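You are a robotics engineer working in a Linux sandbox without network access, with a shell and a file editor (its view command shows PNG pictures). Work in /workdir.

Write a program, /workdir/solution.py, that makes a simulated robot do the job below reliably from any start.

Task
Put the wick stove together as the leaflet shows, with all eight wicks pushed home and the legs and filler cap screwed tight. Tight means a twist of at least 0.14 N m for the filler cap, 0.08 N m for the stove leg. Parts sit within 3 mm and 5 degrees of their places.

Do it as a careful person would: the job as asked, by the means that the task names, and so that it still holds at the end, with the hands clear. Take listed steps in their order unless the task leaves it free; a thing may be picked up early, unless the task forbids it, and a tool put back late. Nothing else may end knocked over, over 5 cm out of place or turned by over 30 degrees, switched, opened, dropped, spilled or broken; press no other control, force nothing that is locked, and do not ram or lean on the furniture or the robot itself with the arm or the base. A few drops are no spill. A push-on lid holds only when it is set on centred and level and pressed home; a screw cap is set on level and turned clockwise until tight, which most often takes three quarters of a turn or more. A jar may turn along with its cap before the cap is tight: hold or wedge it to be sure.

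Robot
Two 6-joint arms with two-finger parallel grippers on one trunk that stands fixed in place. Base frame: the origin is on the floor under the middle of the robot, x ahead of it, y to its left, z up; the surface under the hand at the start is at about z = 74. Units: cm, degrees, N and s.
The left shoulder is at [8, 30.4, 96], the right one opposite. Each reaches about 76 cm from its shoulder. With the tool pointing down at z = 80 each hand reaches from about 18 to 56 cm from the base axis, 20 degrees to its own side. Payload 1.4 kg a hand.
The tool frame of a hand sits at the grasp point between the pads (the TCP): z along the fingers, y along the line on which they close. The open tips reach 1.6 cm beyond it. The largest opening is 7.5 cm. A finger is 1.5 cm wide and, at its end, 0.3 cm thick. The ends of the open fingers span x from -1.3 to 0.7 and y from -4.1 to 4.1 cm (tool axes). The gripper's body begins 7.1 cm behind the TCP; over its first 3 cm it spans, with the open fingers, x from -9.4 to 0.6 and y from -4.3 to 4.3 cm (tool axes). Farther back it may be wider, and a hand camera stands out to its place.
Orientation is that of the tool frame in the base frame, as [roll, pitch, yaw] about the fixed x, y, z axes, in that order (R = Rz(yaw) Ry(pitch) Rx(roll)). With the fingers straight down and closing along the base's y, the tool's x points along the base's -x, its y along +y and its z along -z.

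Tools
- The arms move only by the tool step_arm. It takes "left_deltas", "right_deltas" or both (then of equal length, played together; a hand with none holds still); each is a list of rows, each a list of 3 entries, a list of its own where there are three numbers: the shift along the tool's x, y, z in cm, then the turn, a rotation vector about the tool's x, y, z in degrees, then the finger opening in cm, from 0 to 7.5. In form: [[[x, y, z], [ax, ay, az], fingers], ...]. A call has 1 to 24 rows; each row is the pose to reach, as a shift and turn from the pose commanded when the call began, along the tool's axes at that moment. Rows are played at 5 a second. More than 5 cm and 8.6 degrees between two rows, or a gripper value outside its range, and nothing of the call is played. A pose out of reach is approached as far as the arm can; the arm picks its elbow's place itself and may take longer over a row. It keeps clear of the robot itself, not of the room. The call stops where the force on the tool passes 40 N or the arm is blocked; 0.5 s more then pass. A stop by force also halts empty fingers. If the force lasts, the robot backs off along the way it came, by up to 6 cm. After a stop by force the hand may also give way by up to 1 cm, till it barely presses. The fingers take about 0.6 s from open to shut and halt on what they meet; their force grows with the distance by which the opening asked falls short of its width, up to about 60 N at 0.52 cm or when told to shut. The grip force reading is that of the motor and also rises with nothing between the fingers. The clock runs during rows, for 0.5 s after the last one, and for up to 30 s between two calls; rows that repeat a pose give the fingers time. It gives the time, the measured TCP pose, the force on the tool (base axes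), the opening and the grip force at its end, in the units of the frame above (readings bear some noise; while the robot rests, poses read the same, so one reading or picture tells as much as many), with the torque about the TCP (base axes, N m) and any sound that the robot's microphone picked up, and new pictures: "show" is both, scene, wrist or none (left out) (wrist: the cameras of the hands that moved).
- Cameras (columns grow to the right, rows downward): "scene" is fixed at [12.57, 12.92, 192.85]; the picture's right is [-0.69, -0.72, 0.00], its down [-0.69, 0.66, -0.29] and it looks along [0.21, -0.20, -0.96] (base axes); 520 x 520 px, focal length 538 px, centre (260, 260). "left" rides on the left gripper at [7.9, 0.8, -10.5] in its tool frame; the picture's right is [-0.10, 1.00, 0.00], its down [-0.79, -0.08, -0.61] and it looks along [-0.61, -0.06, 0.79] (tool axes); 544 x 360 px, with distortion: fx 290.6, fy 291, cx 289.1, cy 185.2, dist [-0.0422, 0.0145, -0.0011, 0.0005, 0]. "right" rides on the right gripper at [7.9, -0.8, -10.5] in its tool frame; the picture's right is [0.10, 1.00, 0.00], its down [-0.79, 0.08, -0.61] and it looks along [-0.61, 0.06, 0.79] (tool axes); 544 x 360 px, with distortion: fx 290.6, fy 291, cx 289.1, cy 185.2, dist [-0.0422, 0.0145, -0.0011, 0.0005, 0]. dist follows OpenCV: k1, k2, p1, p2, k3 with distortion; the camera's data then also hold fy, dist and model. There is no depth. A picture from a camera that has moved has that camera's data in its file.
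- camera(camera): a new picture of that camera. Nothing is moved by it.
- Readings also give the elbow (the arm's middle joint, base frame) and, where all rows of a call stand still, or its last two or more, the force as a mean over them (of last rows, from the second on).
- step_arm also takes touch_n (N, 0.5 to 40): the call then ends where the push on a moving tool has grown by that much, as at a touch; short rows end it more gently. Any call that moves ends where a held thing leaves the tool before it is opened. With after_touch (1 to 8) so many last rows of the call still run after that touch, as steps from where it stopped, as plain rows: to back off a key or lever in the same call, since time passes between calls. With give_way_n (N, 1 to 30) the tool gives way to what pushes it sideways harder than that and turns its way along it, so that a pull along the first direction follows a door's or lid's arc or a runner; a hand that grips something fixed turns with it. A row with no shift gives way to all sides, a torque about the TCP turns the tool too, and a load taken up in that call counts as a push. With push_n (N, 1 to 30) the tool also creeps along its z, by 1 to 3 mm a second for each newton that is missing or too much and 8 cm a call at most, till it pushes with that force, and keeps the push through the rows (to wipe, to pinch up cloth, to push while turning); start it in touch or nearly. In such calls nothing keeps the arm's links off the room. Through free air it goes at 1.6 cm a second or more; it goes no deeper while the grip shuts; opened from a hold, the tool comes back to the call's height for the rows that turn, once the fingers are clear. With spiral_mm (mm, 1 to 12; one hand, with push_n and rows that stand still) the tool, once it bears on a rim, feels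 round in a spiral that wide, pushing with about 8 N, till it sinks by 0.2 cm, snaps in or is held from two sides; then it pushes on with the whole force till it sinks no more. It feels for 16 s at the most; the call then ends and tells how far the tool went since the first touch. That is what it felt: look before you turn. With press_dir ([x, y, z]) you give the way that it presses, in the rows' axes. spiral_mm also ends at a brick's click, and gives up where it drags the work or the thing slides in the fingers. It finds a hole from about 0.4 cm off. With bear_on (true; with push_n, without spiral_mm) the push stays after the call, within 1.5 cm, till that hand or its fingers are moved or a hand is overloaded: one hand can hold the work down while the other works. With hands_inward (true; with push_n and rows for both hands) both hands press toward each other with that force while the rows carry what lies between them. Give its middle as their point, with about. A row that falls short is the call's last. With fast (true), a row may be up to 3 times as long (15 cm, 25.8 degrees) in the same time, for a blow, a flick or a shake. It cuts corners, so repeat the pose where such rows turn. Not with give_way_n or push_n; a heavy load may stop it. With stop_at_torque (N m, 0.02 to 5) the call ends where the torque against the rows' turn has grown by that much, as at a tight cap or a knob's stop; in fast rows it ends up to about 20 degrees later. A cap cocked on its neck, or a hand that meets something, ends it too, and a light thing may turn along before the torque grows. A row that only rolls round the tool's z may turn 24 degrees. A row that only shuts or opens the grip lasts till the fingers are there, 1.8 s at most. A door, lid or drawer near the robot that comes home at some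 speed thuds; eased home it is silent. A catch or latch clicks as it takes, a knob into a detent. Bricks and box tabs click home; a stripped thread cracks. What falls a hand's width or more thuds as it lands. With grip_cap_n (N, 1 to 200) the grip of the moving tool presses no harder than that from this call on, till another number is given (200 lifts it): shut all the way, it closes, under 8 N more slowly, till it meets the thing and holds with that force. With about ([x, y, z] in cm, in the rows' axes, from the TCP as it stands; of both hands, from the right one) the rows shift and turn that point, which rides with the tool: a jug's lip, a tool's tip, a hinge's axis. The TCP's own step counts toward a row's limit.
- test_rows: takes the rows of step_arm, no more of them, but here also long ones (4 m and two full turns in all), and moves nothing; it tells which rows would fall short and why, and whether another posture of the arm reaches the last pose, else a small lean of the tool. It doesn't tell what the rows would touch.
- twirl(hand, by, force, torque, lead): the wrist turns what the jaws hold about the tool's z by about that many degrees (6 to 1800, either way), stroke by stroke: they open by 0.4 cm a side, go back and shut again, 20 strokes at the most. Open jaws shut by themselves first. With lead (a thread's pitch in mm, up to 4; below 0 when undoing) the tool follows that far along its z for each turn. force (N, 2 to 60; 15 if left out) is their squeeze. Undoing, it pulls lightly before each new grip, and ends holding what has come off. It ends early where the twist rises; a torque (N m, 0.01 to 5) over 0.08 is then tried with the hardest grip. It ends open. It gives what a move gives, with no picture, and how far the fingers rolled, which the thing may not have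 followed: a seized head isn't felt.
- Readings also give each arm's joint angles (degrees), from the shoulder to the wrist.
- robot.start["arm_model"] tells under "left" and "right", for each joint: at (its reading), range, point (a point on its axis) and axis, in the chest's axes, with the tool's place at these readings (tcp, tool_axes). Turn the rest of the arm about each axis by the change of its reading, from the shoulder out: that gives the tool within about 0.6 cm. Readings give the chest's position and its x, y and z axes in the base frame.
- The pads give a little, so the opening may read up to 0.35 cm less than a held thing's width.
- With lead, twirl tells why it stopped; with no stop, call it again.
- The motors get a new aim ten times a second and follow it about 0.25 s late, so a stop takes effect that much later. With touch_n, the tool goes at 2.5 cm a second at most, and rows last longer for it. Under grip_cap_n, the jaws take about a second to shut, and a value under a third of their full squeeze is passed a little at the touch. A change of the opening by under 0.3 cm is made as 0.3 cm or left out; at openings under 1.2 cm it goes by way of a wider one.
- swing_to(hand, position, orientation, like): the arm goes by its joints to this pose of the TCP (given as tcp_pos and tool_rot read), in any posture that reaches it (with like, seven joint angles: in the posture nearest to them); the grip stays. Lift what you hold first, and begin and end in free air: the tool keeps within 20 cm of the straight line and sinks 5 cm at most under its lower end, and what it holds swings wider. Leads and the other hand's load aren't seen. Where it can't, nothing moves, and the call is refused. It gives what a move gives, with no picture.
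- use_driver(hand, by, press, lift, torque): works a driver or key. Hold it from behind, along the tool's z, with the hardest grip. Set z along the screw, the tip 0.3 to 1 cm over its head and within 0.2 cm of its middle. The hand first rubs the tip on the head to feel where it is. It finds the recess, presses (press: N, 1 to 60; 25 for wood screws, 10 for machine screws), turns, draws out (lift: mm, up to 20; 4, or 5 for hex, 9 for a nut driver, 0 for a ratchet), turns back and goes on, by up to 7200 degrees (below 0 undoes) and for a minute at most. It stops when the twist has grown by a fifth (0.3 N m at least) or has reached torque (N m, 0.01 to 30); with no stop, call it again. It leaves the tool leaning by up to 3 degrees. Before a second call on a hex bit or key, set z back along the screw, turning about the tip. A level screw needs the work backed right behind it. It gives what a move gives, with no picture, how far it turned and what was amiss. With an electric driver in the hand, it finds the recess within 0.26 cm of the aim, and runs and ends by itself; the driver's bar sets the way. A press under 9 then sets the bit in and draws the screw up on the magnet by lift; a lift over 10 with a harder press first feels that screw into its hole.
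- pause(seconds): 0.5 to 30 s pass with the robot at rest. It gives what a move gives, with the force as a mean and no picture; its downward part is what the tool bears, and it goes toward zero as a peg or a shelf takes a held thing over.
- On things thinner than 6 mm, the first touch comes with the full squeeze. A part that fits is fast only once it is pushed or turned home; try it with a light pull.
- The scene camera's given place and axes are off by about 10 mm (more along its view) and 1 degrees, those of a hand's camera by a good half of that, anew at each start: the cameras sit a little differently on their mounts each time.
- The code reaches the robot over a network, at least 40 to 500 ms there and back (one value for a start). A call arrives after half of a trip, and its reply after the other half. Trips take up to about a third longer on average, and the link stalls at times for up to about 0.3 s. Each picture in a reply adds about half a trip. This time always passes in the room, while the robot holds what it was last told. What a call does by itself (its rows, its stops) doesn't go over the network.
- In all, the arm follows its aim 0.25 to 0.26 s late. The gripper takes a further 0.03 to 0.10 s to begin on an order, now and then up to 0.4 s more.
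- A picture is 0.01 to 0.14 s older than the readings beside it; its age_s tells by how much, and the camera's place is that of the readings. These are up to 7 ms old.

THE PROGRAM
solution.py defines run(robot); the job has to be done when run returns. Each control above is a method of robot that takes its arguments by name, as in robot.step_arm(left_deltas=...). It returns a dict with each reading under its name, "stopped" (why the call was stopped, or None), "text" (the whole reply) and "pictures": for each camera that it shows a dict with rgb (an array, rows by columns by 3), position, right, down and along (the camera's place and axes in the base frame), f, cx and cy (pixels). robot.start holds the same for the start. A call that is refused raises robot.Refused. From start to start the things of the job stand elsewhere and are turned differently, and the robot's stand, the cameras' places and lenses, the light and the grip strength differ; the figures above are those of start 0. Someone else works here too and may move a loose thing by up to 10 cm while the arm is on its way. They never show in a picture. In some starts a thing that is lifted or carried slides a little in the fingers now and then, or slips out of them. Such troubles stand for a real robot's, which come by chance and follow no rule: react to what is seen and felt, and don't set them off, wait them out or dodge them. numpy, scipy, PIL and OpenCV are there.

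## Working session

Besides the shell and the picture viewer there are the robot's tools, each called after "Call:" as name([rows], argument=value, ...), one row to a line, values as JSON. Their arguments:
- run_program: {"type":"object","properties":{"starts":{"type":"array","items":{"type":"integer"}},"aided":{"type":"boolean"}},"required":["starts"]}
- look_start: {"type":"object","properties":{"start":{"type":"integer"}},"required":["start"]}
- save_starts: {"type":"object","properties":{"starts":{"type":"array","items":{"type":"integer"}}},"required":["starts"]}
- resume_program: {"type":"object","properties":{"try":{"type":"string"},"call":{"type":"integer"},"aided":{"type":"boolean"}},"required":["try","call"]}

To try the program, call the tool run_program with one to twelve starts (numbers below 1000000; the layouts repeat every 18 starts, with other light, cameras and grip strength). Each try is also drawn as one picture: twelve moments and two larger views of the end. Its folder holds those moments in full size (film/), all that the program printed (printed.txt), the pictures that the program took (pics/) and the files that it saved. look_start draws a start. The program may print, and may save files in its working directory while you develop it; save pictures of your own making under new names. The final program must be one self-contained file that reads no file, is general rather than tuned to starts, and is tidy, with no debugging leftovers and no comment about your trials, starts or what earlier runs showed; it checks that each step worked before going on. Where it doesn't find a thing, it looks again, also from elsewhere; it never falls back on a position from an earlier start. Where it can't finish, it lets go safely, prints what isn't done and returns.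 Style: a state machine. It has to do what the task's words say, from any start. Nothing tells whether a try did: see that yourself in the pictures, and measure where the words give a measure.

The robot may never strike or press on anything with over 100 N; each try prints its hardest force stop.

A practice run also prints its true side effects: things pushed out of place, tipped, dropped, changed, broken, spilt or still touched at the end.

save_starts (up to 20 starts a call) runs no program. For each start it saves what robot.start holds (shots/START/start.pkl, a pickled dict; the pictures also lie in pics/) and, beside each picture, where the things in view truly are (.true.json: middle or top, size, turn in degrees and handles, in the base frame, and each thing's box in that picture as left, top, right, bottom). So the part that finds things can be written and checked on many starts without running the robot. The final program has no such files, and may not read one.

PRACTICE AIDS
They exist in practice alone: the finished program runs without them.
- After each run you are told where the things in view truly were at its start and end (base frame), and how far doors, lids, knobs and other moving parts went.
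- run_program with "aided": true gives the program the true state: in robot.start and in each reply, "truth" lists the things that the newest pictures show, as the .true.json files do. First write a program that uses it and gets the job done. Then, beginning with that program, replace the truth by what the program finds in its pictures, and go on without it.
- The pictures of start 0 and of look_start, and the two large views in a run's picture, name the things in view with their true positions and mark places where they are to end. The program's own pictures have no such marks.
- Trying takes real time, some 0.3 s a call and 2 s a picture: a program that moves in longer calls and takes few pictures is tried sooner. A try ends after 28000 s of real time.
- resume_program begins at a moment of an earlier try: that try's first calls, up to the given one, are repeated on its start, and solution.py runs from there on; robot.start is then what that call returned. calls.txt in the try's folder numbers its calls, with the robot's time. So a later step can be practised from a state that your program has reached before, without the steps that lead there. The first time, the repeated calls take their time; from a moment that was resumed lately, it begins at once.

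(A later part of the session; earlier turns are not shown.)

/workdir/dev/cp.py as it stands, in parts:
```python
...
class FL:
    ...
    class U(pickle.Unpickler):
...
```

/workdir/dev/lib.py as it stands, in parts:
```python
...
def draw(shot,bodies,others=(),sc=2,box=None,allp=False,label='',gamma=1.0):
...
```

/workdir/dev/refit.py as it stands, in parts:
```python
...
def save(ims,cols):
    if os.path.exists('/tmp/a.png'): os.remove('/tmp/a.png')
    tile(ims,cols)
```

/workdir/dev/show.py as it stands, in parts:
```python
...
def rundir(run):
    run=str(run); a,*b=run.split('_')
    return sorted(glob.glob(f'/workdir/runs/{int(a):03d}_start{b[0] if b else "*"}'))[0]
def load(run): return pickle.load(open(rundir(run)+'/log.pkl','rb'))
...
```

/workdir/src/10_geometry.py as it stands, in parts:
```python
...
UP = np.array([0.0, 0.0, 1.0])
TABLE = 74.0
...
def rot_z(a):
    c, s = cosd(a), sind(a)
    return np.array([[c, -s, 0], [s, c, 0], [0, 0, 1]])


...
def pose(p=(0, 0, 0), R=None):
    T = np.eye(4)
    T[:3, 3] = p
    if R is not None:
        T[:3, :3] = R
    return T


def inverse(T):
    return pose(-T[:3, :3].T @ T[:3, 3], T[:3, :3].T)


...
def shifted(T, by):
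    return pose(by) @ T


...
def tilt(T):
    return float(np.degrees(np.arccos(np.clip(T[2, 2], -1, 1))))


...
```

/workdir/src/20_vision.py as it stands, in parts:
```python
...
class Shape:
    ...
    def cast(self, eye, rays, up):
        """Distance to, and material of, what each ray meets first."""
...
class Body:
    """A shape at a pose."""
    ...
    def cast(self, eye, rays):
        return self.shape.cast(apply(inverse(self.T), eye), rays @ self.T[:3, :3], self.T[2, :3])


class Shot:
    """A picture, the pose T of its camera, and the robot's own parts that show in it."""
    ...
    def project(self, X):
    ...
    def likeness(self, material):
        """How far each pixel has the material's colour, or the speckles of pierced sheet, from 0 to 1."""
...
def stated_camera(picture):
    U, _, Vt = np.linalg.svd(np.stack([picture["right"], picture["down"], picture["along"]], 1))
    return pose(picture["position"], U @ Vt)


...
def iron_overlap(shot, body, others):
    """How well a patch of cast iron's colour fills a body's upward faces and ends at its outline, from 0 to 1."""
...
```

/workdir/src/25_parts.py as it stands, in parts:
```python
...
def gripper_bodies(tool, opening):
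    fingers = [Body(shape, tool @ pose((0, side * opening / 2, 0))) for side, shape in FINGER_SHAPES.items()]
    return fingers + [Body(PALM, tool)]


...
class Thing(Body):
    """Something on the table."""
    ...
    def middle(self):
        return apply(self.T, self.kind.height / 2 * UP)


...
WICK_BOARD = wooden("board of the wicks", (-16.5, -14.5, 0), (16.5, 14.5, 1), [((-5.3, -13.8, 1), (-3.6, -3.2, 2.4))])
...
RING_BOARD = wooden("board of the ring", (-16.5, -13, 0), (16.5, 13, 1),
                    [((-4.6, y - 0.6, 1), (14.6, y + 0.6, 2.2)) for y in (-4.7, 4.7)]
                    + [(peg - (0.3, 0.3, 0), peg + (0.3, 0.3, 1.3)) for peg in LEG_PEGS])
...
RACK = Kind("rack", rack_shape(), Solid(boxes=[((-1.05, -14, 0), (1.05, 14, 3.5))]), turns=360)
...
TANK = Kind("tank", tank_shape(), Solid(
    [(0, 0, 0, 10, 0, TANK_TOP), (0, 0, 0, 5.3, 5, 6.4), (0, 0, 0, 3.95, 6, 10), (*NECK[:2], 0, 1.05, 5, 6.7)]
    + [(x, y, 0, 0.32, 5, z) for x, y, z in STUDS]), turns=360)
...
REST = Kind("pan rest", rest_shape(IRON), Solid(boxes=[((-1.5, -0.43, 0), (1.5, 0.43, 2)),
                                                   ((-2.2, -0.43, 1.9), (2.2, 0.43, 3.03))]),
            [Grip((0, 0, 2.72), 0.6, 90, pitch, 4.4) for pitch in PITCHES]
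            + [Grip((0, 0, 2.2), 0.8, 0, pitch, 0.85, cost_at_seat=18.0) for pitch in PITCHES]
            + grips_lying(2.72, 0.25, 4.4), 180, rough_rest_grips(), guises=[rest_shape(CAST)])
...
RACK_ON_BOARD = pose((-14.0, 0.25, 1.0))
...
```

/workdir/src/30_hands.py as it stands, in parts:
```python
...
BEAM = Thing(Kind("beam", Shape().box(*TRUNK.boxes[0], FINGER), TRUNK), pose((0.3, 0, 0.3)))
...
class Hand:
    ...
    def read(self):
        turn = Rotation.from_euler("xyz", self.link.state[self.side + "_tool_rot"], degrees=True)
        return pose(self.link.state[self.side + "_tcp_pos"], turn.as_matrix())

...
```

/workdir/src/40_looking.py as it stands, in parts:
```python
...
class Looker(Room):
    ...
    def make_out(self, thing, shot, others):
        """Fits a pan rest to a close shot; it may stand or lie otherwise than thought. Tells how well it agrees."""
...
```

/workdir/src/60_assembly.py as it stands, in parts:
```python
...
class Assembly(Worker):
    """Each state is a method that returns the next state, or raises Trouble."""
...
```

View /tmp/a.png

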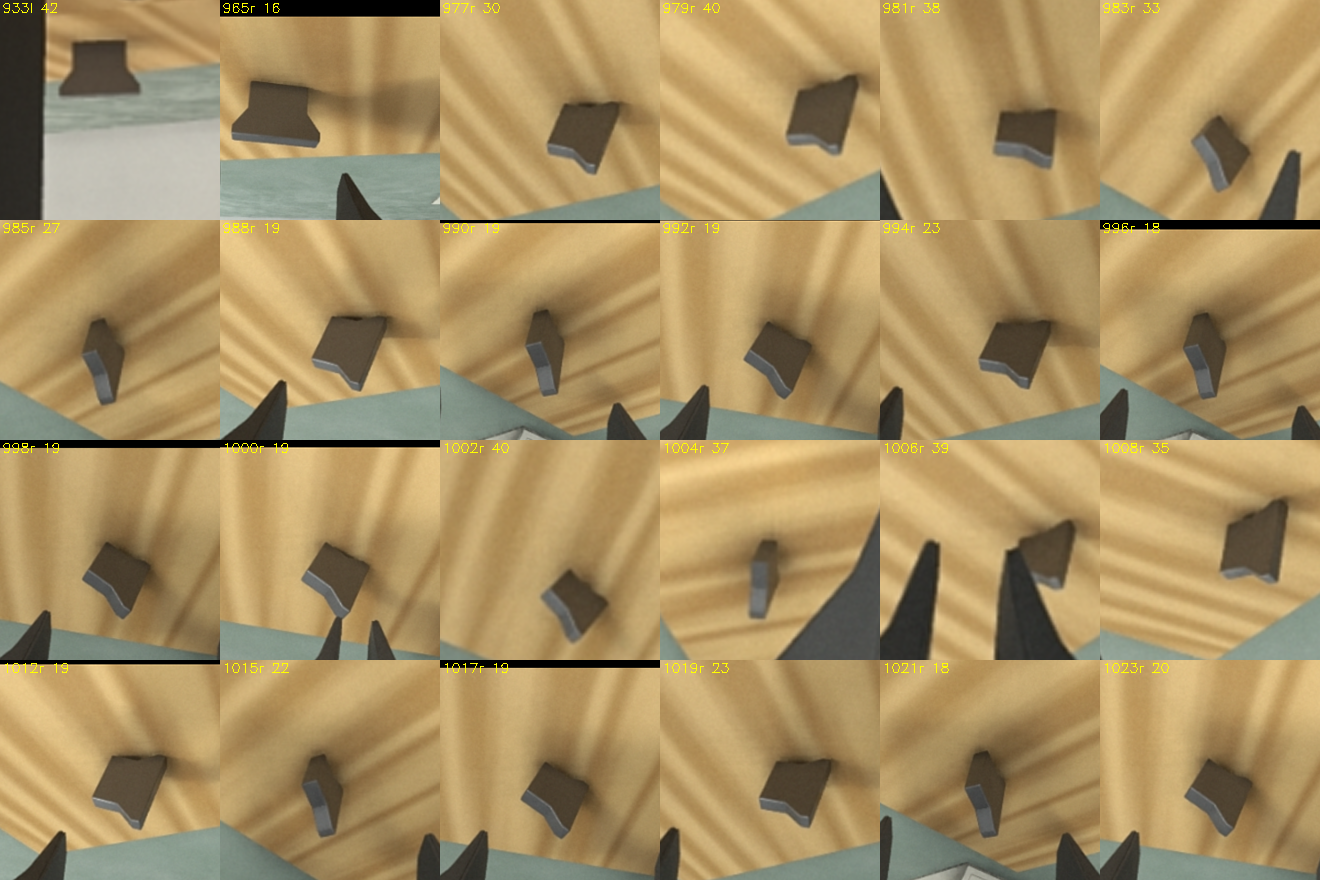

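View /tmp/b.png

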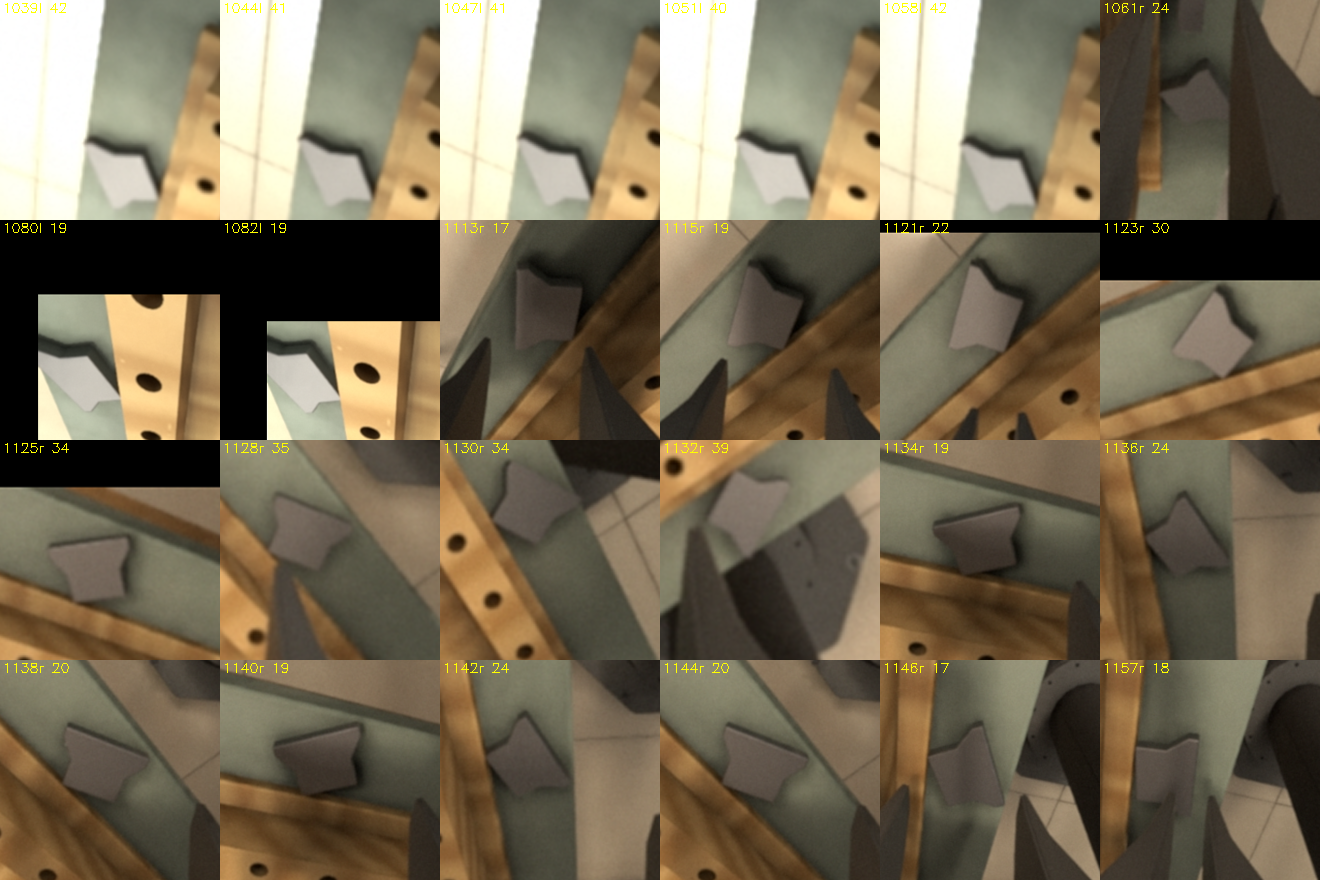

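```bash
cd /workdir && sed -n 125,505p src/20_vision.py
```

```text
            if count == 0 or abs(cosine) >= 1:
                continue
            share = (np.arange(count)[:, None] + 0.5) / count
            for sign in (-1, 1):
                a = heading(eye - (cx, cy, 0)) + sign * np.degrees(np.arccos(cosine))
                foot, top = polar(r0, a, z0), polar(r1, a, z1)
                lines.append(np.c_[(cx, cy, 0) + foot + share * (top - foot),
                                   np.tile(unit(top - foot), (count, 1))])
        lines = np.vstack(lines)
        return lines[:, :3], lines[:, 3:]


class Body:
    """A shape at a pose."""

    def __init__(self, shape, T):
        self.shape, self.T = shape, T

    @property
    def place(self):
        return self.T[:3, 3]

    def cast(self, eye, rays):
        return self.shape.cast(apply(inverse(self.T), eye), rays @ self.T[:3, :3], self.T[2, :3])


class Shot:
    """A picture, the pose T of its camera, and the robot's own parts that show in it."""

    def __init__(self, picture, T, fingers):
        self.focal = np.array([picture["f"], picture.get("fy", picture["f"])], float)
        self.centre = np.array([picture["cx"], picture["cy"]], float)
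        self.lens = np.array(picture.get("dist", np.zeros(5)), float)
        self.size = np.array(np.shape(picture["rgb"])[1::-1])
        self.T = T
        self.fingers = [(f.shape, inverse(self.T) @ f.T) for f in fingers]
        self.take_in(cv2.GaussianBlur(np.asarray(picture["rgb"], np.float32), (0, 0), 0.7))

    def take_in(self, rgb):
        light = cv2.GaussianBlur(rgb.mean(2), (0, 0), 4)[..., None] + 40
        self.slopes = [cv2.Sobel(rgb, cv2.CV_32F, *d) * 20 / light for d in ((1, 0), (0, 1))]
        self.relief = rgb.min(2) * 100 / light[..., 0]
        self.rgb, self.tints, self.maps = rgb, balanced_tints(rgb), {}

    @property
    def eye(self):
        return self.T[:3, 3]

    def from_pose(self, T, fingers=None):
        """The same picture with its camera at another pose."""
        shot = copy.copy(self)
        shot.T = T
        if fingers is not None:
            shot.fingers = [(f.shape, inverse(T) @ f.T) for f in fingers]
        return shot

    def own_parts(self):
        return [Body(shape, self.T @ T) for shape, T in self.fingers]

    def project(self, X):
        Y = apply(inverse(self.T), X)
        depth = np.maximum(Y[..., 2], 0.1)
        x, y = Y[..., 0] / depth, Y[..., 1] / depth
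        k1, k2, p1, p2, _ = self.lens
        r2 = x * x + y * y
        gain = 1 + k1 * r2 + k2 * r2 * r2
        bent = np.stack([x * gain + 2 * p1 * x * y + p2 * (r2 + 2 * x * x),
                         y * gain + 2 * p2 * x * y + p1 * (r2 + 2 * y * y)], -1)
        return bent * self.focal + self.centre

    def rays(self, pixels):
        flat = (np.asarray(pixels, float).reshape(-1, 1, 2) - self.centre) / self.focal
        flat = cv2.undistortPoints(flat, np.eye(3), self.lens)[:, 0] if len(flat) else flat[:, 0]
        return unit(np.c_[flat, np.ones(len(flat))]) @ self.T[:3, :3].T

    def shows(self, pixels, margin=3):
        return ((pixels > margin) & (pixels < self.size - 1 - margin)).all(-1)

    def likeness(self, material):
        """How far each pixel has the material's colour, or the speckles of pierced sheet, from 0 to 1."""
        if material == SHEET:
            speckles = cv2.GaussianBlur(np.sqrt(np.abs(cv2.cornerMinEigenVal(self.relief, 3))), (0, 0), 2)
            return np.clip(speckles - 1.5, 0, 1)
        if material not in self.maps:
            low, high = np.array(COLOURS[material], np.float32).T
            inside = np.minimum(self.tints - low, high - self.tints) / np.float32((0.04, 0.04, 0.2))
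            self.maps[material] = np.clip(0.5 + inside.min(2), 0, 1)
        return self.maps[material]

    def beside_fingers(self):
        """1 for the pixels that do not show the camera's own gripper."""
        if FINGER not in self.maps:
            pixels = np.stack(np.meshgrid(*(np.arange(2, n, 4) for n in self.size)), -1)
            own = cast_all(self.own_parts(), self.eye, self.rays(pixels))[1] != NOTHING
            free = 1 - grown(own.reshape(pixels.shape[:2]).astype(np.float32), 3)
            self.maps[FINGER] = cv2.resize(free, self.size, interpolation=cv2.INTER_NEAREST)
        return self.maps[FINGER]

    def without_cloth(self):
        """The same picture with a blue checked cloth painted over, but not the larger faces that lie on it."""
        red, blue, light = np.moveaxis(self.tints, 2, 0)
        cloth = grown(cv2.medianBlur(np.uint8((blue > 0.22) & (red < 0.03)), 5), 33)
        plain = np.uint8(np.hypot(*map(norm, self.slopes)) < 5)
        _, patches, sizes, middles = cv2.connectedComponentsWithStats(plain, connectivity=4)
        rays = self.rays(middles)
        stretch = rays @ self.T[:3, 2] / np.maximum(-rays[:, 2], 0.1)
        areas = sizes[:, cv2.CC_STAT_AREA] * ((self.eye[2] - TABLE) / self.focal[0]) ** 2 * stretch ** 3
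        kept = grown(plain * (areas > 2.8)[patches], 5) | (blue < -0.2) | (blue < 0.2) & (light < -0.6)
        table = self.rgb.reshape(-1, 3)[np.abs(self.tints).sum(2).argmin()]
        shot = copy.copy(self)
        shot.take_in(np.where((cloth > kept)[..., None], table, self.rgb))
        return shot

    def edge_strength(self, pixels, normals, contrast):
        """How well the picture at pixels [edge, trial] shows each edge's change of colour."""
        sx, sy = (sample(s, pixels) for s in self.slopes)
        across = sx * normals[:, None, :1] + sy * normals[:, None, 1:]
        known = np.abs(contrast).sum(1)[:, None] > 0
        return np.where(known, (across * contrast[:, None]).sum(-1), 0.6 * norm(across))


def balanced_tints(rgb):
    """The colours of a picture, freed of the camera's cast and gain."""
    logs = np.log(rgb + 8)
    tints = np.stack([logs[..., 0] - logs[..., 1], logs[..., 2] - logs[..., 1], logs.mean(2)], 2)
    some = tints[::8, ::8].reshape(-1, 3)
    casts = TABLE_TINT + np.array(list(itertools.product(np.arange(-0.06, 0.061, 0.015), repeat=2)))
    near = np.stack([np.exp(-(cdist(casts + tint, some[:, :2]) / 0.025) ** 2) for tint in COMMON_TINTS])
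    best = np.sqrt(near.mean(2)).sum(0).argmax()
    weights = near[:2, best].sum(0) + 1e-6
    return tints - np.float32([*casts[best], np.average(some[:, 2], weights=weights)])


def stated_camera(picture):
    U, _, Vt = np.linalg.svd(np.stack([picture["right"], picture["down"], picture["along"]], 1))
    return pose(picture["position"], U @ Vt)


def sample(image, pixels):
    """Image values at pixels [n, m, 2]; 0 outside the image."""
    pixels = np.clip(pixels, -9, 9999).astype(np.float32)
    return cv2.remap(image, pixels[..., 0], pixels[..., 1], cv2.INTER_LINEAR)


def grown(image, size):
    return cv2.dilate(image, np.ones((size, size), np.uint8))


def cast_all(bodies, eye, rays):
    depths, materials = (np.array(v) for v in zip(*[b.cast(eye, rays) for b in bodies]))
    first = depths.argmin(0), np.arange(len(rays))
    return depths[first], materials[first]


class Edges:
    """The points at which some bodies should show an edge in a shot."""

    def __init__(self, shot, bodies, others=()):
        self.shot = shot
        scene = [*bodies, *others, *shot.own_parts()]
        outlines = [(b.T, *b.shape.outline(apply(inverse(b.T), shot.eye))) for b in bodies]
        X = np.vstack([apply(T, points) for T, points, _ in outlines])
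        along = np.vstack([directions @ T[:3, :3].T for T, _, directions in outlines])
        keep = shot.shows(shot.project(X))
        keep[keep] = cast_all(scene, shot.eye, unit(X[keep] - shot.eye))[0] > norm(X[keep] - shot.eye) - 0.06
        X, along = X[keep], along[keep]
        pixels = shot.project(X)
        normals = unit((shot.project(X + 0.01 * along) - pixels)[:, ::-1] * (1, -1))
        probes = pixels + np.array([-1.6, -0.1, 0.1, 1.6])[:, None, None] * normals
        m = cast_all(scene, shot.eye, shot.rays(probes))[1].reshape(4, -1)
        keep = (m[0] == m[1]) & (m[2] == m[3]) & (m[1] != m[2])
        if shot.fingers:
            keep &= m.min(0) != FINGER
        self.X, self.normals, self.sides = X[keep], normals[keep], m[1:3].T[keep]
        self.contrast = EDGE_CONTRAST[m[2], m[1]][keep]

    def __len__(self):
        return len(self.X)

    def thinned(self, count):
        keep = np.unique(np.linspace(0, len(self) - 1, min(count, len(self))).astype(int))
        self.X, self.normals, self.sides, self.contrast = (
            values[keep] for values in (self.X, self.normals, self.sides, self.contrast))
        return self

    def scores(self, pixels):
        """Mean clipped edge strength for trial places pixels [edge, trial]."""
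        return np.clip(self.shot.edge_strength(pixels, self.normals, self.contrast), -10, 25).mean(0)

    def colour_scores(self, pixels, material, likeness):
        """How far the material's colour lies on its side of the outline, and only there."""
        side = np.diff((self.sides == material).astype(int))[:, 0]
        step = (5.0 if material == SHEET else 1.8) * (side[:, None] * self.normals)[side != 0, None]
        if len(step) == 0:
            return np.zeros(pixels.shape[1])
        inner, outer = (sample(likeness, pixels[side != 0] + d) for d in (step, -1.5 * step))
        return (inner - outer).mean(0)

    def best_shift(self, reach):
        """The shift of the whole outline in the picture that matches best."""
        steps = np.arange(-reach, reach + 1, 2.0 if reach > 12 else 1.0)
        shifts = np.stack(np.meshgrid(steps, steps), -1).reshape(-1, 2)
        few = copy.copy(self).thinned(120)
        scores = few.scores(self.shot.project(few.X)[:, None] + shifts)
        return shifts[np.argmax(scores * (1 - 0.1 * (norm(shifts) / reach) ** 2))]

    def search(self, pixels, reach):
        """The strongest edge near each of the pixels along its normal: place and strength."""
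        steps = np.arange(-reach - 0.5, reach + 0.51, 0.5)
        trials = pixels[:, None] + steps[:, None] * self.normals[:, None]
        strength = self.shot.edge_strength(trials, self.normals, self.contrast)
        i = np.clip((strength * np.exp(-0.5 * (steps / reach) ** 2)).argmax(1), 1, len(steps) - 2)
        a, b, c = (strength[np.arange(len(i)), i + k] for k in (-1, 0, 1))
        offset = steps[i] + 0.5 * np.clip(0.5 * (a - c) / np.minimum(a - 2 * b + c, -1e-6), -1, 1)
        return pixels + offset[:, None] * self.normals, b


class Fit:
    """The outcome of a fit: the motion that it made, and how well the edges then agree."""

    def __init__(self, motion, agreement, points):
        self.motion, self.agreement, self.points = motion, agreement, points

    def good(self, agreement=0.5, points=15):
        return self.agreement >= agreement and self.points >= points


def fit(shots, bodies, spread, others=(), frame=None, jump=0, reaches=(5, 3.5, 2.5, 2, 2)):
    """Moves the bodies together till their edges lie on those in the shots.

    spread: how far they may be off, as three shifts along and three turns about frame's axes.
    jump: how far off they may be in all or each of the pictures, in pixels, if more than the first reach.
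    """
    frame = pose(bodies[0].place) if frame is None else frame
    start = [b.T for b in bodies]
    spread, x = np.asarray(spread, float), np.zeros(6)
    jumps = dict(zip(shots, np.broadcast_to(jump, len(shots))))
    motion, agreement, count = np.eye(4), 0.0, 0
    for turn, reach in enumerate(reaches):
        if turn in (0, 1, 3):
            sets = [e for e in (Edges(s, bodies, others) for s in shots) if len(e) >= 4]
            local = [apply(inverse(motion @ frame), e.X) for e in sets]
        if not sets:
            return Fit(motion, 0.0, 0)
        targets, clear = [], []
        for e, P in zip(sets, local):
            shift = e.best_shift(jumps[e.shot]) if jumps[e.shot] and turn == 0 else 0.0
            found, strength = e.search(e.shot.project(apply(motion @ frame, P)) + shift, reach)
            targets.append(found)
            clear.append(np.clip((strength - 2) / 10, 0, 1))
        clear = np.concatenate(clear)
        weights = clear * np.concatenate([np.full(len(e), min(1.0, 60 / len(e))) for e in sets])
        for inner in range(4):
            F = motion @ frame
            rows, errors = [], []
            for e, P, found in zip(sets, local, targets):
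                X = apply(F, P)
                pixels = e.shot.project(X)
                pull = np.stack([((e.shot.project(X + 0.01 * axis) - pixels) * e.normals).sum(1) / 0.01
                                 for axis in F[:3, :3].T], 1)
                rows.append(np.c_[pull, np.radians(np.cross(P, pull))])
                errors.append(((found - pixels) * e.normals).sum(1))
            J, errors = np.vstack(rows), np.concatenate(errors)
            tolerance = max(0.8, reach / 4) + (np.max(jump) if turn == inner == 0 else 0)
            w = weights / (1 + (errors / tolerance) ** 2) / 0.7 ** 2
            x += np.linalg.solve(J.T @ (J * w[:, None]) + np.diag(spread ** -2),
                                 J.T @ (w * errors) - x / spread ** 2)
            motion = frame @ pose(x[:3], from_rotvec(x[3:])) @ inverse(frame)
        for b, T in zip(bodies, start):
            b.T = motion @ T
        count, share = len(errors), np.concatenate([np.full(len(e), min(1.0, 40 / len(e))) for e in sets])
        agreement = float(np.average((np.abs(errors) < 1.2) & (clear > 0.25 * clear.max()), weights=share))
    return Fit(motion, agreement, count)


def match(shots, bodies, spread, enough=0.7, tries=5, frame=None, jump=0, **options):
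    """Fits from several starting poses within the spread and keeps the best outcome."""
    frame = pose(bodies[0].place) if frame is None else frame
    start, best = [b.T for b in bodies], Fit(np.eye(4), -1.0, 0)
    chance = np.random.default_rng(1)
    for scatter, leap in [(0, 1), (0, 0.3)] + [(1, 1)] * (tries - 1):
        x = chance.uniform(-1, 1, 6) * spread * scatter
        nudge = frame @ pose(x[:3], from_rotvec(x[3:])) @ inverse(frame)
        for b, T in zip(bodies, start):
            b.T = nudge @ T
        outcome = fit(shots, bodies, spread, frame=nudge @ frame, jump=np.multiply(jump, leap), **options)
        if outcome.agreement > best.agreement:
            best = Fit(outcome.motion @ nudge, outcome.agreement, outcome.points)
        if best.agreement >= enough:
            break
    for b, T in zip(bodies, start):
        b.T = best.motion @ T
    return best


def iron_overlap(shot, body, others):
    """How well a patch of cast iron's colour fills a body's upward faces and ends at its outline, from 0 to 1."""
    outline = shot.project(apply(body.T, body.shape.creases[:, :3]))
    low, high = np.clip([outline.min(0) - 10, outline.max(0) + 10], 0, shot.size - 1)
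    pixels = np.stack(np.meshgrid(*map(np.arange, low, high + 1, (2, 2))), -1)
    rays = shot.rays(pixels)
    depth, face = body.cast(shot.eye, rays)
    before, backdrop = cast_all([*others, *shot.own_parts()], shot.eye, rays)
    grey = sample(np.maximum(shot.likeness(LIT), shot.likeness(IRON)), pixels).ravel()
    near = grown(np.uint8(face != NOTHING).reshape(pixels.shape[:2]), 9).ravel() > 0
    telling = (sample(shot.beside_fingers(), pixels).ravel() > 0.5) & ((depth < before) | (backdrop >= WOOD))
    inside = telling & (face != NOTHING) & (depth < before + 0.5)
    return grey[inside].sum() / (grey[telling & near].sum() + (1 - grey[inside & (face == LIT)]).sum() + 5)


SCAN_STEP, SCAN_TILE, FARTHEST = 0.3, 20, 65.0


def grid(low, high):
    x, y = (np.arange(a, b, SCAN_STEP) for a, b in zip(low[:2], high[:2]))
    return np.stack(np.meshgrid(x, y, [TABLE], indexing="ij"), -1)[:, :, 0]


class Cover:
    """What hides places from a camera: all within the outlines of some things, and what lies behind others."""

    def __init__(self, outlined, blocks):
        self.hulls, self.blocks = [apply(thing.T, thing.kind.hull) for thing in outlined], blocks

    def free(self, shot):
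        """1 for the pixels that show neither the gripper nor one of the outlined things."""
        free = shot.beside_fingers().copy()
        for points in self.hulls:
            points = points[apply(inverse(shot.T), points)[:, 2] > 2]
            if len(points) > 2:
                corners = cv2.convexHull(np.clip(shot.project(points), -3000, 3000).astype(np.int32))
                cv2.fillConvexPoly(free, corners, 0)
                cv2.polylines(free, [corners], True, 0, 5)
        return free

    def sight(self, shot, points, free=None):
        """How well each of a grid of points can be made out, from 0 to 1."""
        free = self.free(shot) if free is None else free
        pixels, distance = shot.project(points), norm(points - shot.eye)
        clear = (sample(free, pixels) > 0.5) & shot.shows(pixels, 10) & (distance < FARTHEST)
        for block in self.blocks:
            back = inverse(block.T)
            clear[clear] = ~block.kind.solid.hides(apply(back, shot.eye), apply(back, points[clear]))
        return clear * np.minimum(1, 32 / distance) ** 2


class Sketch:
    """What is looked for in a search: a shape in some postures, a point on it and its colour there."""

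    def __init__(self, shape, mark, colour, least, turns=(0,), posture=np.eye(4)):
        self.shape, self.mark, self.colour, self.least = shape, np.array(mark, float), colour, least
        self.postures = [pose(R=rot_z(a)) @ posture for a in turns]

    def scan(self, shot, likeness, posture, places, wanted):
        """How well a shot shows the sketch at those of a grid of places that are wanted."""
        scores = np.zeros(places.shape[:2], np.float32)
        bare = shot.from_pose(shot.T, ())
        for i, j in itertools.product(*(range(0, n, SCAN_TILE) for n in places.shape[:2])):
            part = np.s_[i:i + SCAN_TILE, j:j + SCAN_TILE]
            if wanted[part].any():
                spots = places[part][wanted[part]]
                edges = Edges(bare, [Body(self.shape, shifted(posture, spots.mean(0)))]).thinned(40)
                if len(edges) >= 8:
                    pixels = shot.project(edges.X[:, None] + (spots - spots.mean(0)))
                    sharp = np.clip(edges.scores(pixels) / 12, 0, 1)
                    fitting = sharp if self.colour is None else edges.colour_scores(pixels, self.colour, likeness)
                    scores[part][wanted[part]] = np.sqrt(sharp * np.maximum(fitting, 0))
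        return grown(scores, 5)

    def evidence(self, shots, places, cover):
        """How well the shots together show each posture at each of the places, from 0 to 1."""
        total, count = np.zeros((len(self.postures), *places.shape[:2])), np.zeros(places.shape[:2])
        marks = places + apply(self.postures[0], self.mark)
        for shot in shots:
            free = cover.free(shot)
            sight = cover.sight(shot, marks, free)
            likeness = free if self.colour is None else free * shot.likeness(self.colour)
            wanted = sight * sample(grown(likeness, 3), shot.project(marks)) > 0.1
            total += [sight * self.scan(shot, likeness, posture, places, wanted) for posture in self.postures]
            count += sight
        return np.array([cv2.GaussianBlur(t / (count + 0.5), (0, 0), 1) for t in total])
```

```bash
cd /workdir && cat dev/t_makeout.py dev/cp.py; cat dev/x7.py; sed -n 199,204p src/25_parts.py; grep -n "ON_SIDE =\|PITCHES =" src/*.py; ls runs | grep -E "^03[3-8]" | tr '\n' ' '
```

```text
exec(open('/workdir/dev/restlooks.py').read())
import time
def wof(run,call):
    return world(run,max([k for k in (int(f[:-4]) for f in os.listdir(rundir(run)+'/cp')) if k<=call]))
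L=looks([int(sys.argv[4])]); ims=[]
a,b,c=map(int,sys.argv[1:4])
for run,idx in L[a:b:c]:
    shots,b0,b1,oth=unpack(run,F_of(run)[idx]); s=shots[0]; w=wof(run,s.call[0])
    thing=Thing(REST,b0[0].T); w.things=[t for t in w.things if t.kind is not REST or norm(t.middle-thing.middle)>5]+[thing]
    m=w.make_out(thing,s,oth)
    ims.append(draw(s,[Body(REST.guises[1],thing.T)],oth,sc=1,box=(170,130),gamma=.8,label=f"{run[3:]}:{idx} {tilt(thing.T):.0f} {m*100:.0f}"))
save(ims,8)
# world(run, n): the Assembly at a checkpoint, with a fake link whose readings follow the aims
exec(open('/workdir/dev/refit.py').read())
class FL:
    def __init__(s): s.state={}
def put(hand,T,opening=None):
    st=hand.link.state; st[hand.side+'_tcp_pos']=T[:3,3].tolist(); st[hand.side+'_tool_rot']=Rotation.from_matrix(T[:3,:3]).as_euler('xyz',degrees=True).tolist(); hand.aim=T
    st[hand.side+'_opening']=(hand.held_width if hand.load else hand.asked) if opening is None else opening; st[hand.side+'_force']=[0,0,0]
def world(run,n):
    link=FL(); SH=shapes()
    class U(pickle.Unpickler):
        def persistent_load(self,p):
            if p[0]=='kind': return [k for k in globals().values() if isinstance(k,Kind) and k.name==p[1]][0]
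            if p[0]=='shape': return SH[p[1]]
            return link if p[0]=='link' else globals()[p[1]]
    if n<0: n=sorted(int(f[:-4]) for f in os.listdir(rundir(run)+'/cp'))[-n-1]
    w=U(open(f'{rundir(run)}/cp/{n}.pkl','rb')).load()
    for h in w.hands: put(h,h.aim)
    return w
# after x4.py: DROPS={start:[kinds]} -> each thing of these kinds is dropped once after its lift (max 3); give_up skips the seat
START=int(re.findall(r'\d+',os.getcwd())[-1]) if (re:=__import__('re')) and re.findall(r'\d+',os.getcwd()) else -1
_carry=Assembly.carry; DROPPED=[]; _rng=np.random.default_rng(START+1)
def carry(self):
    k=self.seat.kind; key=round(float(self.hands[0].link.robot.start['left_tcp_pos'][0]),2)
    if k in DROPS.get(STARTS.get(key),DROPS.get('all',())) and self.seat not in DROPPED and sum(s.kind is k for s in DROPPED)<3:
        DROPPED.append(self.seat); h=self.job.hand; rng=np.random.default_rng(int(key*100)+len(DROPPED))
        big=globals().get('TUMBLE',0)
        for _ in range(200):
            T=raised(about(h.tool[:3,3],from_rotvec(polar(rng.uniform(25,60 if k.height<3 else 40) if big else 12,rng.uniform(0,360))))@h.tool,rng.uniform(4,9) if big else 2.5)
            if strain(h,T)<9 and self.clearance(h,[T],4,load=apply(h.hold,k.hull))>1: break
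        self.travel(h,T,1.0); note('   DROP',h.load.middle)
        h.grip(self.job.grip.opening); h.grip(0); h.check_load()
    return _carry(self)
Assembly.carry=carry
_give=Assembly.give_up
def give_up(self):
    if self.seat in DROPPED and self.troubles>PATIENCE:
        _give(self); note('!! TROUBLE SKIPPED'); self.seats=[s for s in self.seats if s is not self.seat and not (self.seat.kind is NARROW and s.kind is SPREADER)]; return self.choose
    return _give(self)
Assembly.give_up=give_up
_bears=Looker.bears_out
def _bo(self,thing):
    note('   CANDIDATE',thing.middle,round(tilt(thing.T))); r=_bears(self,thing)
    note('   BEARS',r,thing.middle,round(tilt(thing.T)),[(t['centre'],t.get('tilt')) for t in self.hands[0].link.state.get('truth',[]) if t['name']==TRUE[thing.kind.name] and t.get('tilt',0)>20]); return r
Looker.bears_out=_bo


def grips_lying(z, depth, width, room=1.6, walls=(0,)):
    """Grips near the top of a part that lies on its side, with which it can be set upright."""
    return [Grip((x, 0, z), depth, yaw, pitch, width, room, 3.0, ON_SIDE) for x in walls
            for yaw, pitches in ((90, (55, 45, 35, 15)), (-90, (-40, -30, -20, -10))) for pitch in pitches]
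src/25_parts.py:236:PITCHES, ROUGH_PITCHES = range(-20, 61, 10), range(-30, 60, 5)
src/25_parts.py:237:ON_SIDE = pose(R=rot_x(90))
033_start38 033_start39 033_start43 033_start44 033_start48 033_start49 033_start53 033_start83 034_start54 034_start55 034_start56 034_start57 034_start58 034_start59 034_start66 034_start67 035_start101 035_start60 035_start63 035_start64 035_start68 035_start70 035_start71 035_start87 036_start105 036_start70 036_start72 036_start73 036_start76 036_start77 036_start87 036_start88 037_start1 037_start10 037_start2 037_start3 037_start5 037_start6 037_start7 037_start9 038_start110 038_start111 038_start115 038_start116 038_start117 038_start118 038_start120 038_start121 
```

```bash
cd /workdir && sed -n 1,48p src/20_vision.py; cat dev/refit.py | head -60; grep -n "def shot" -A12 src/30_hands.py; grep -n "self.mount" src/30_hands.py | head
```

```text
# ---------------------------------------------------------------------------------------------
# Shapes and their edges in a picture
# ---------------------------------------------------------------------------------------------

# Materials. At an edge, the one listed first tells which change of colour to look for.
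# Cast iron shows light where it faces up, and dark elsewhere.
(FINGER, HOLE, COTTON, RED, GREEN, BRASS, PAPER, LIP, BORE, INSIDE, LIT, IRON, SHEET, STEEL, WOOD,
 NOTHING, CAST) = range(17)
CONTRAST = {FINGER: (-0.5, -0.5, -0.5), HOLE: (-0.6, -0.4, 0.0), (COTTON, WOOD): (-0.7, -0.2, 1.5),
            RED: (0.6, -1.0, 0.0), GREEN: (-1.0, 0.9, 0.0), BRASS: (0.45, 0.35, -1.0),
            PAPER: (0.3, 0.3, 0.3), LIP: (0.4, 0.4, 0.4), INSIDE: (-0.4, -0.4, -0.2),
            LIT: (0.6, -1.8, 1.3), IRON: (-0.5, -0.5, 0.0),
            WOOD: (1.0, -0.3, -0.7), (GREEN, BRASS): (-1.0, 0.5, 0.5), (LIT, IRON): (0.4, 0.4, 0.4),
            (COTTON, GREEN): (1.0, -0.9, 0.3), (COTTON, BRASS): (-0.45, -0.35, 1.0)}

# Colours, as ranges of log(red / green), log(blue / green) and log(brightness) against the table's.
COLOURS = {COTTON: ((0.045, 0.21), (-0.15, 0.14), (-0.45, 2)), LIP: ((0.04, 0.17), (-0.09, 0.16), (-0.6, 2)),
           LIT: ((0.04, 0.18), (0.015, 0.17), (-0.8, 0.45)), IRON: ((0.035, 0.19), (0.0, 0.18), (-3, -0.2)),
           BRASS: ((0.1, 0.6), (-2, -0.55), (-3, 2)), RED: ((0.55, 3), (-0.6, 0.2), (-3, 2)),
           GREEN: ((-2, -0.2), (-0.45, 0.05), (-3, 2)), WOOD: ((0.17, 0.45), (-0.48, -0.16), (-3, 2))}
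COLOURS[STEEL] = COLOURS[LIP]
COMMON_TINTS = np.array([(0, 0), (0.28, -0.29), (0.09, 0.07)])  # table, wood and grey
TABLE_TINT = np.array([-0.08, -0.07])


def contrast_table():
    table = np.zeros((NOTHING + 1, NOTHING + 1, 3), np.float32)
    for a, b in itertools.combinations(range(NOTHING + 1), 2):
        table[a, b] = CONTRAST.get((a, b), CONTRAST.get(a, 0.0))
        table[b, a] = -table[a, b]
    return table


EDGE_CONTRAST = contrast_table()


class Shape:
    """Turned surfaces with axes along z, and flat faces, each of some material."""

    def __init__(self, step=0.3):
        self.step = step
        self.cones = np.zeros((0, 8))
        self.triangles = np.zeros((0, 3, 3))
        self.triangle_material = np.zeros(0, int)
        self.creases = np.zeros((0, 6))

    def circle(self, radius, z, at=(0, 0)):
        count = int(np.clip(2 * np.pi * radius / self.step, 14, 100))
# helpers: logged(runs, kind, when) -> list of (run, idx); refit(run, idx, **changes)
exec(open('/workdir/dev/fits.py').read().split("if __name__")[0])
import re
_F={}
def F_of(run):
    if run not in _F: _F[run]=fits(run)
    return _F[run]
def logged(nums,kind):
    """(run, idx, state, n-th fit of the kind in that state)"""
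    out=[]
    for num in nums:
        for d in sorted(glob.glob(f'/workdir/runs/{num:03d}_start*')):
            run=f"{num}_{d.split('start')[-1]}"; state='';n=0
            for l in open(d+'/log.txt'):
                if l.startswith('-- '): state=l.split()[1]; n=0
                m=re.match(r'\s+fit(\d+) '+kind+r' \[',l)
                if m: out.append((run,int(m[1]),state,n)); n+=1
    return out
def refit(run,idx,spread=None,**k):
    F=F_of(run)[idx]; shots,b0,b1,oth=unpack(run,F); T0=b0[0].T
    out=match(shots,b0,F['spread'] if spread is None else spread,*F['a'],**{**F['k'],'others':oth,**k})
    return out,shots,b0,oth,T0
def brief(out,T0,z=0):
    c=apply(T0,(0,0,z)); R=T0[:3,:3].T
    return f"a{out.agreement:.2f} n{out.points:<3d} d{','.join('%5.2f'%x for x in R@(apply(out.motion,c)-c))} r{','.join('%4.1f'%x for x in R@to_rotvec(out.motion))}"
def save(ims,cols):
    if os.path.exists('/tmp/a.png'): os.remove('/tmp/a.png')
    tile(ims,cols)
120:    def shot(self):
121-        picture, tool = self.link.picture(self.side), self.tool
122-        shot = Shot(picture, tool @ self.mount, gripper_bodies(tool, self.opening))
123-        shot.taken = self, self.read, self.opening
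124-        return shot
125-
126-    def send(self, aims, **options):
127-        rows = []
128-        for aim in aims:
129-            delta = inverse(self.aim) @ aim
130-            rows.append([delta[:3, 3].tolist(), to_rotvec(delta).tolist(), float(min(self.asked, WIDEST))])
131-        reply = self.link.call("step_arm", **{self.side + "_deltas": rows}, **options)
132-        if not reply["stopped"]:
76:        self.mount = inverse(self.read) @ stated_camera(link.state["pictures"][side])
122:        shot = Shot(picture, tool @ self.mount, gripper_bodies(tool, self.opening))
207:        views = [shot.from_pose(self.mount, ()) for shot in shots]
209:        outcome = match(views, fingers, [0.45, 0.45, 1.3, 0.4, 0.4, 0.4], 0.8, 30, self.mount,
212:            self.mount = inverse(outcome.motion) @ self.mount
```

```bash
cd /workdir && python3 dev/around.py 041_start211 26.5 -11.9 74.4 1146 1600 6 27
```

```text
27
```

View /tmp/a.png

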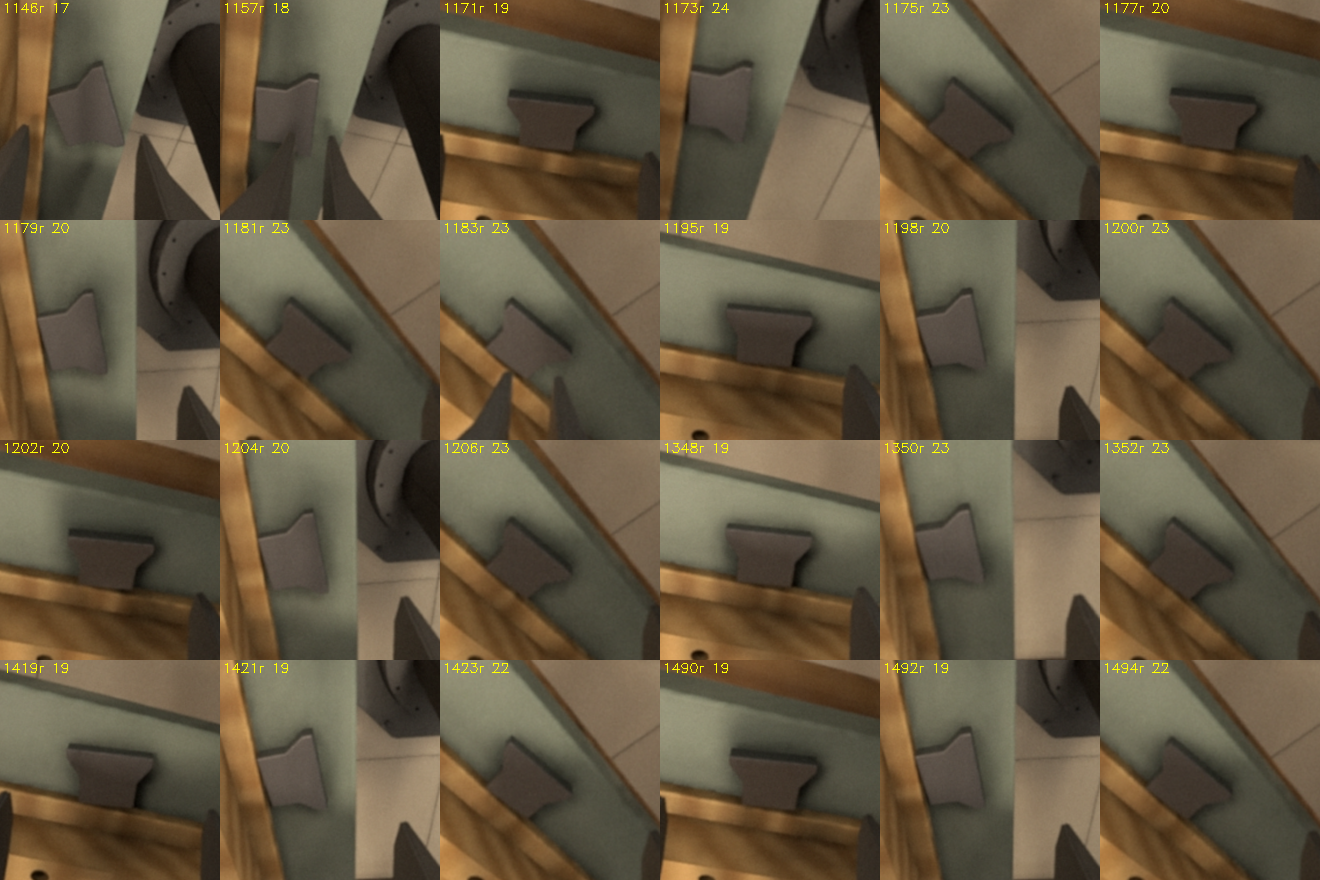

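```bash
cd /workdir && cat > dev/raw.py <<'E'
# shots and a rough world from a run's plain pictures
exec(open('/workdir/dev/cp.py').read())
import json
NOM={s:pose((7.9,0.8*g,-10.5),(lambda M:(lambda U,_,V:U@V)(*np.linalg.svd(M)))(np.array([[-.1*g,1,0],[-.79,-.08*g,-.61],[-.61,-.06*g,.79]]).T)) for s,g in (('left',1),('right',-1))}
def raw(run,n,opening=7.5,shift=(0,0,0)):
    f=glob.glob(f'{rundir(run)}/pics/{n:03d}_*.png')[0]; c=json.load(open(f[:-4]+'.json')); c['rgb']=cv2.imread(f)[...,::-1]
    T=shifted(stated_camera(c),shift); side='left' if 'left' in f else 'right'
    return Shot(c,T,gripper_bodies(T@inverse(NOM[side]),opening))
def rough(tank,wick_board,ring_board):
    w=Assembly.__new__(Assembly); w.blanks=[]
    w.tank=Thing(TANK,pose((*tank,TABLE))); w.boards=[Thing(RING_BOARD,pose((*ring_board,TABLE))),Thing(WICK_BOARD,pose((*wick_board,TABLE)))]
    w.rack=Thing(RACK,w.boards[1].T@RACK_ON_BOARD); w.things=[w.tank,*w.boards,w.rack]; return w
E
cat > /tmp/t1.py <<'E'
exec(open('/workdir/dev/raw.py').read())
w=rough((45,13),(44.5,-16.2),(44.4,39.6)); ims=[]
for n in (1113,1115,1134,1136,1138,1171,1173,1175,1179,1181,1348,1350):
    s=raw('41_211',n); th=Thing(REST,pose((26.9,-11.7,TABLE),rot_z(-84 if n>1150 else -63))@REST.lying); 
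    oth=w.things+[BEAM]; m=w.make_out(th,s,oth)
    p=s.project(th.middle+.4*UP).astype(int); t=np.median(s.tints[p[1]-4:p[1]+5,p[0]-4:p[0]+5].reshape(-1,3),0)
    l=np.log(s.rgb[p[1],p[0]]+8); cast=np.array([l[0]-l[1],l[2]-l[1]])-s.tints[p[1],p[0],:2]
    print(n,f"{m:.2f} ov {iron_overlap(s,Body(REST.guises[1],th.T),oth):.2f}",t.round(3),'cast',cast.round(3),th.middle.round(1),round(tilt(th.T)))
    ims.append(draw(s,[Body(REST.guises[1],th.T)],oth,sc=1,box=(200,160),gamma=.8,label=f"{n} {m:.2f}"))
    k=copy.copy(s); k.rgb=np.dstack([s.likeness(LIT),s.likeness(IRON),0*s.likeness(LIT)])*255; k.image=k.raw=k.rgb
    ims.append(draw(k,[Body(REST.guises[1],th.T)],oth,sc=1,box=(200,160),label=''))
save(ims,6)
E
python3 /tmp/t1.py; grep -n "def draw" -A8 dev/*.py | head -14
```

```text
1113 0.36 ov 0.39 [ 0.14  0.01 -0.26] cast [-0.02 -0.13] [ 23.8 -10.4  75.5] 0
1115 0.39 ov 0.35 [ 0.13  0.01 -0.3 ] cast [-0.02 -0.13] [ 23.8 -10.3  75.5] 0
1134 0.43 ov 0.29 [ 0.16 -0.02 -0.67] cast [-0.02 -0.13] [ 25.8 -12.5  75.1] 96
1136 0.81 ov 0.84 [ 0.13  0.02 -0.41] cast [-0.02 -0.13] [ 27.8 -12.5  74.5] 90
1138 0.64 ov 0.56 [ 0.14  0.01 -0.23] cast [-0.02 -0.13] [ 26.7 -12.6  75. ] 95
1171 0.31 ov 0.04 [ 0.2  -0.06 -0.62] cast [-0.02 -0.13] [ 26.9 -11.5  75. ] 106
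1173 0.65 ov 0.51 [ 0.12  0.02 -0.14] cast [-0.02 -0.13] [ 29.2 -11.4  74.4] 93
1175 0.35 ov 0.08 [ 0.17 -0.04 -0.65] cast [-0.02 -0.13] [ 27.8 -12.3  75. ] 97
1179 0.72 ov 0.70 [ 0.13  0.01 -0.26] cast [-0.02 -0.13] [ 28.5 -11.6  74.5] 90
1181 0.35 ov 0.07 [ 0.17 -0.03 -0.58] cast [-0.02 -0.13] [ 28.1 -12.2  74.5] 90
1348 0.38 ov 0.16 [ 0.18 -0.04 -0.69] cast [-0.02 -0.13] [ 26.5 -11.7  75.3] 105
1350 0.77 ov 0.74 [ 0.12  0.02 -0.39] cast [-0.02 -0.13] [ 28.7 -12.1  74.5] 90
dev/lib.py:9:def draw(shot,bodies,others=(),sc=2,box=None,allp=False,label='',gamma=1.0):
dev/lib.py-10-    im=cv2.resize((255*(np.clip(shot.rgb,0,255)/255)**gamma).astype(np.uint8),None,fx=sc,fy=sc,interpolation=cv2.INTER_CUBIC)
dev/lib.py-11-    P=np.zeros((0,2))
dev/lib.py-12-    if bodies:
dev/lib.py-13-        if allp:
dev/lib.py-14-            X=np.vstack([apply(b.T,b.shape.outline(apply(inverse(b.T),shot.eye))[0]) for b in bodies])
dev/lib.py-15-            X=X[cast_all([*bodies,*others,*shot.own_parts()],shot.eye,unit(X-shot.eye))[0]>norm(X-shot.eye)-.06]
dev/lib.py-16-        else: X=Edges(shot,bodies,others).X
dev/lib.py-17-        P=shot.project(X)
```

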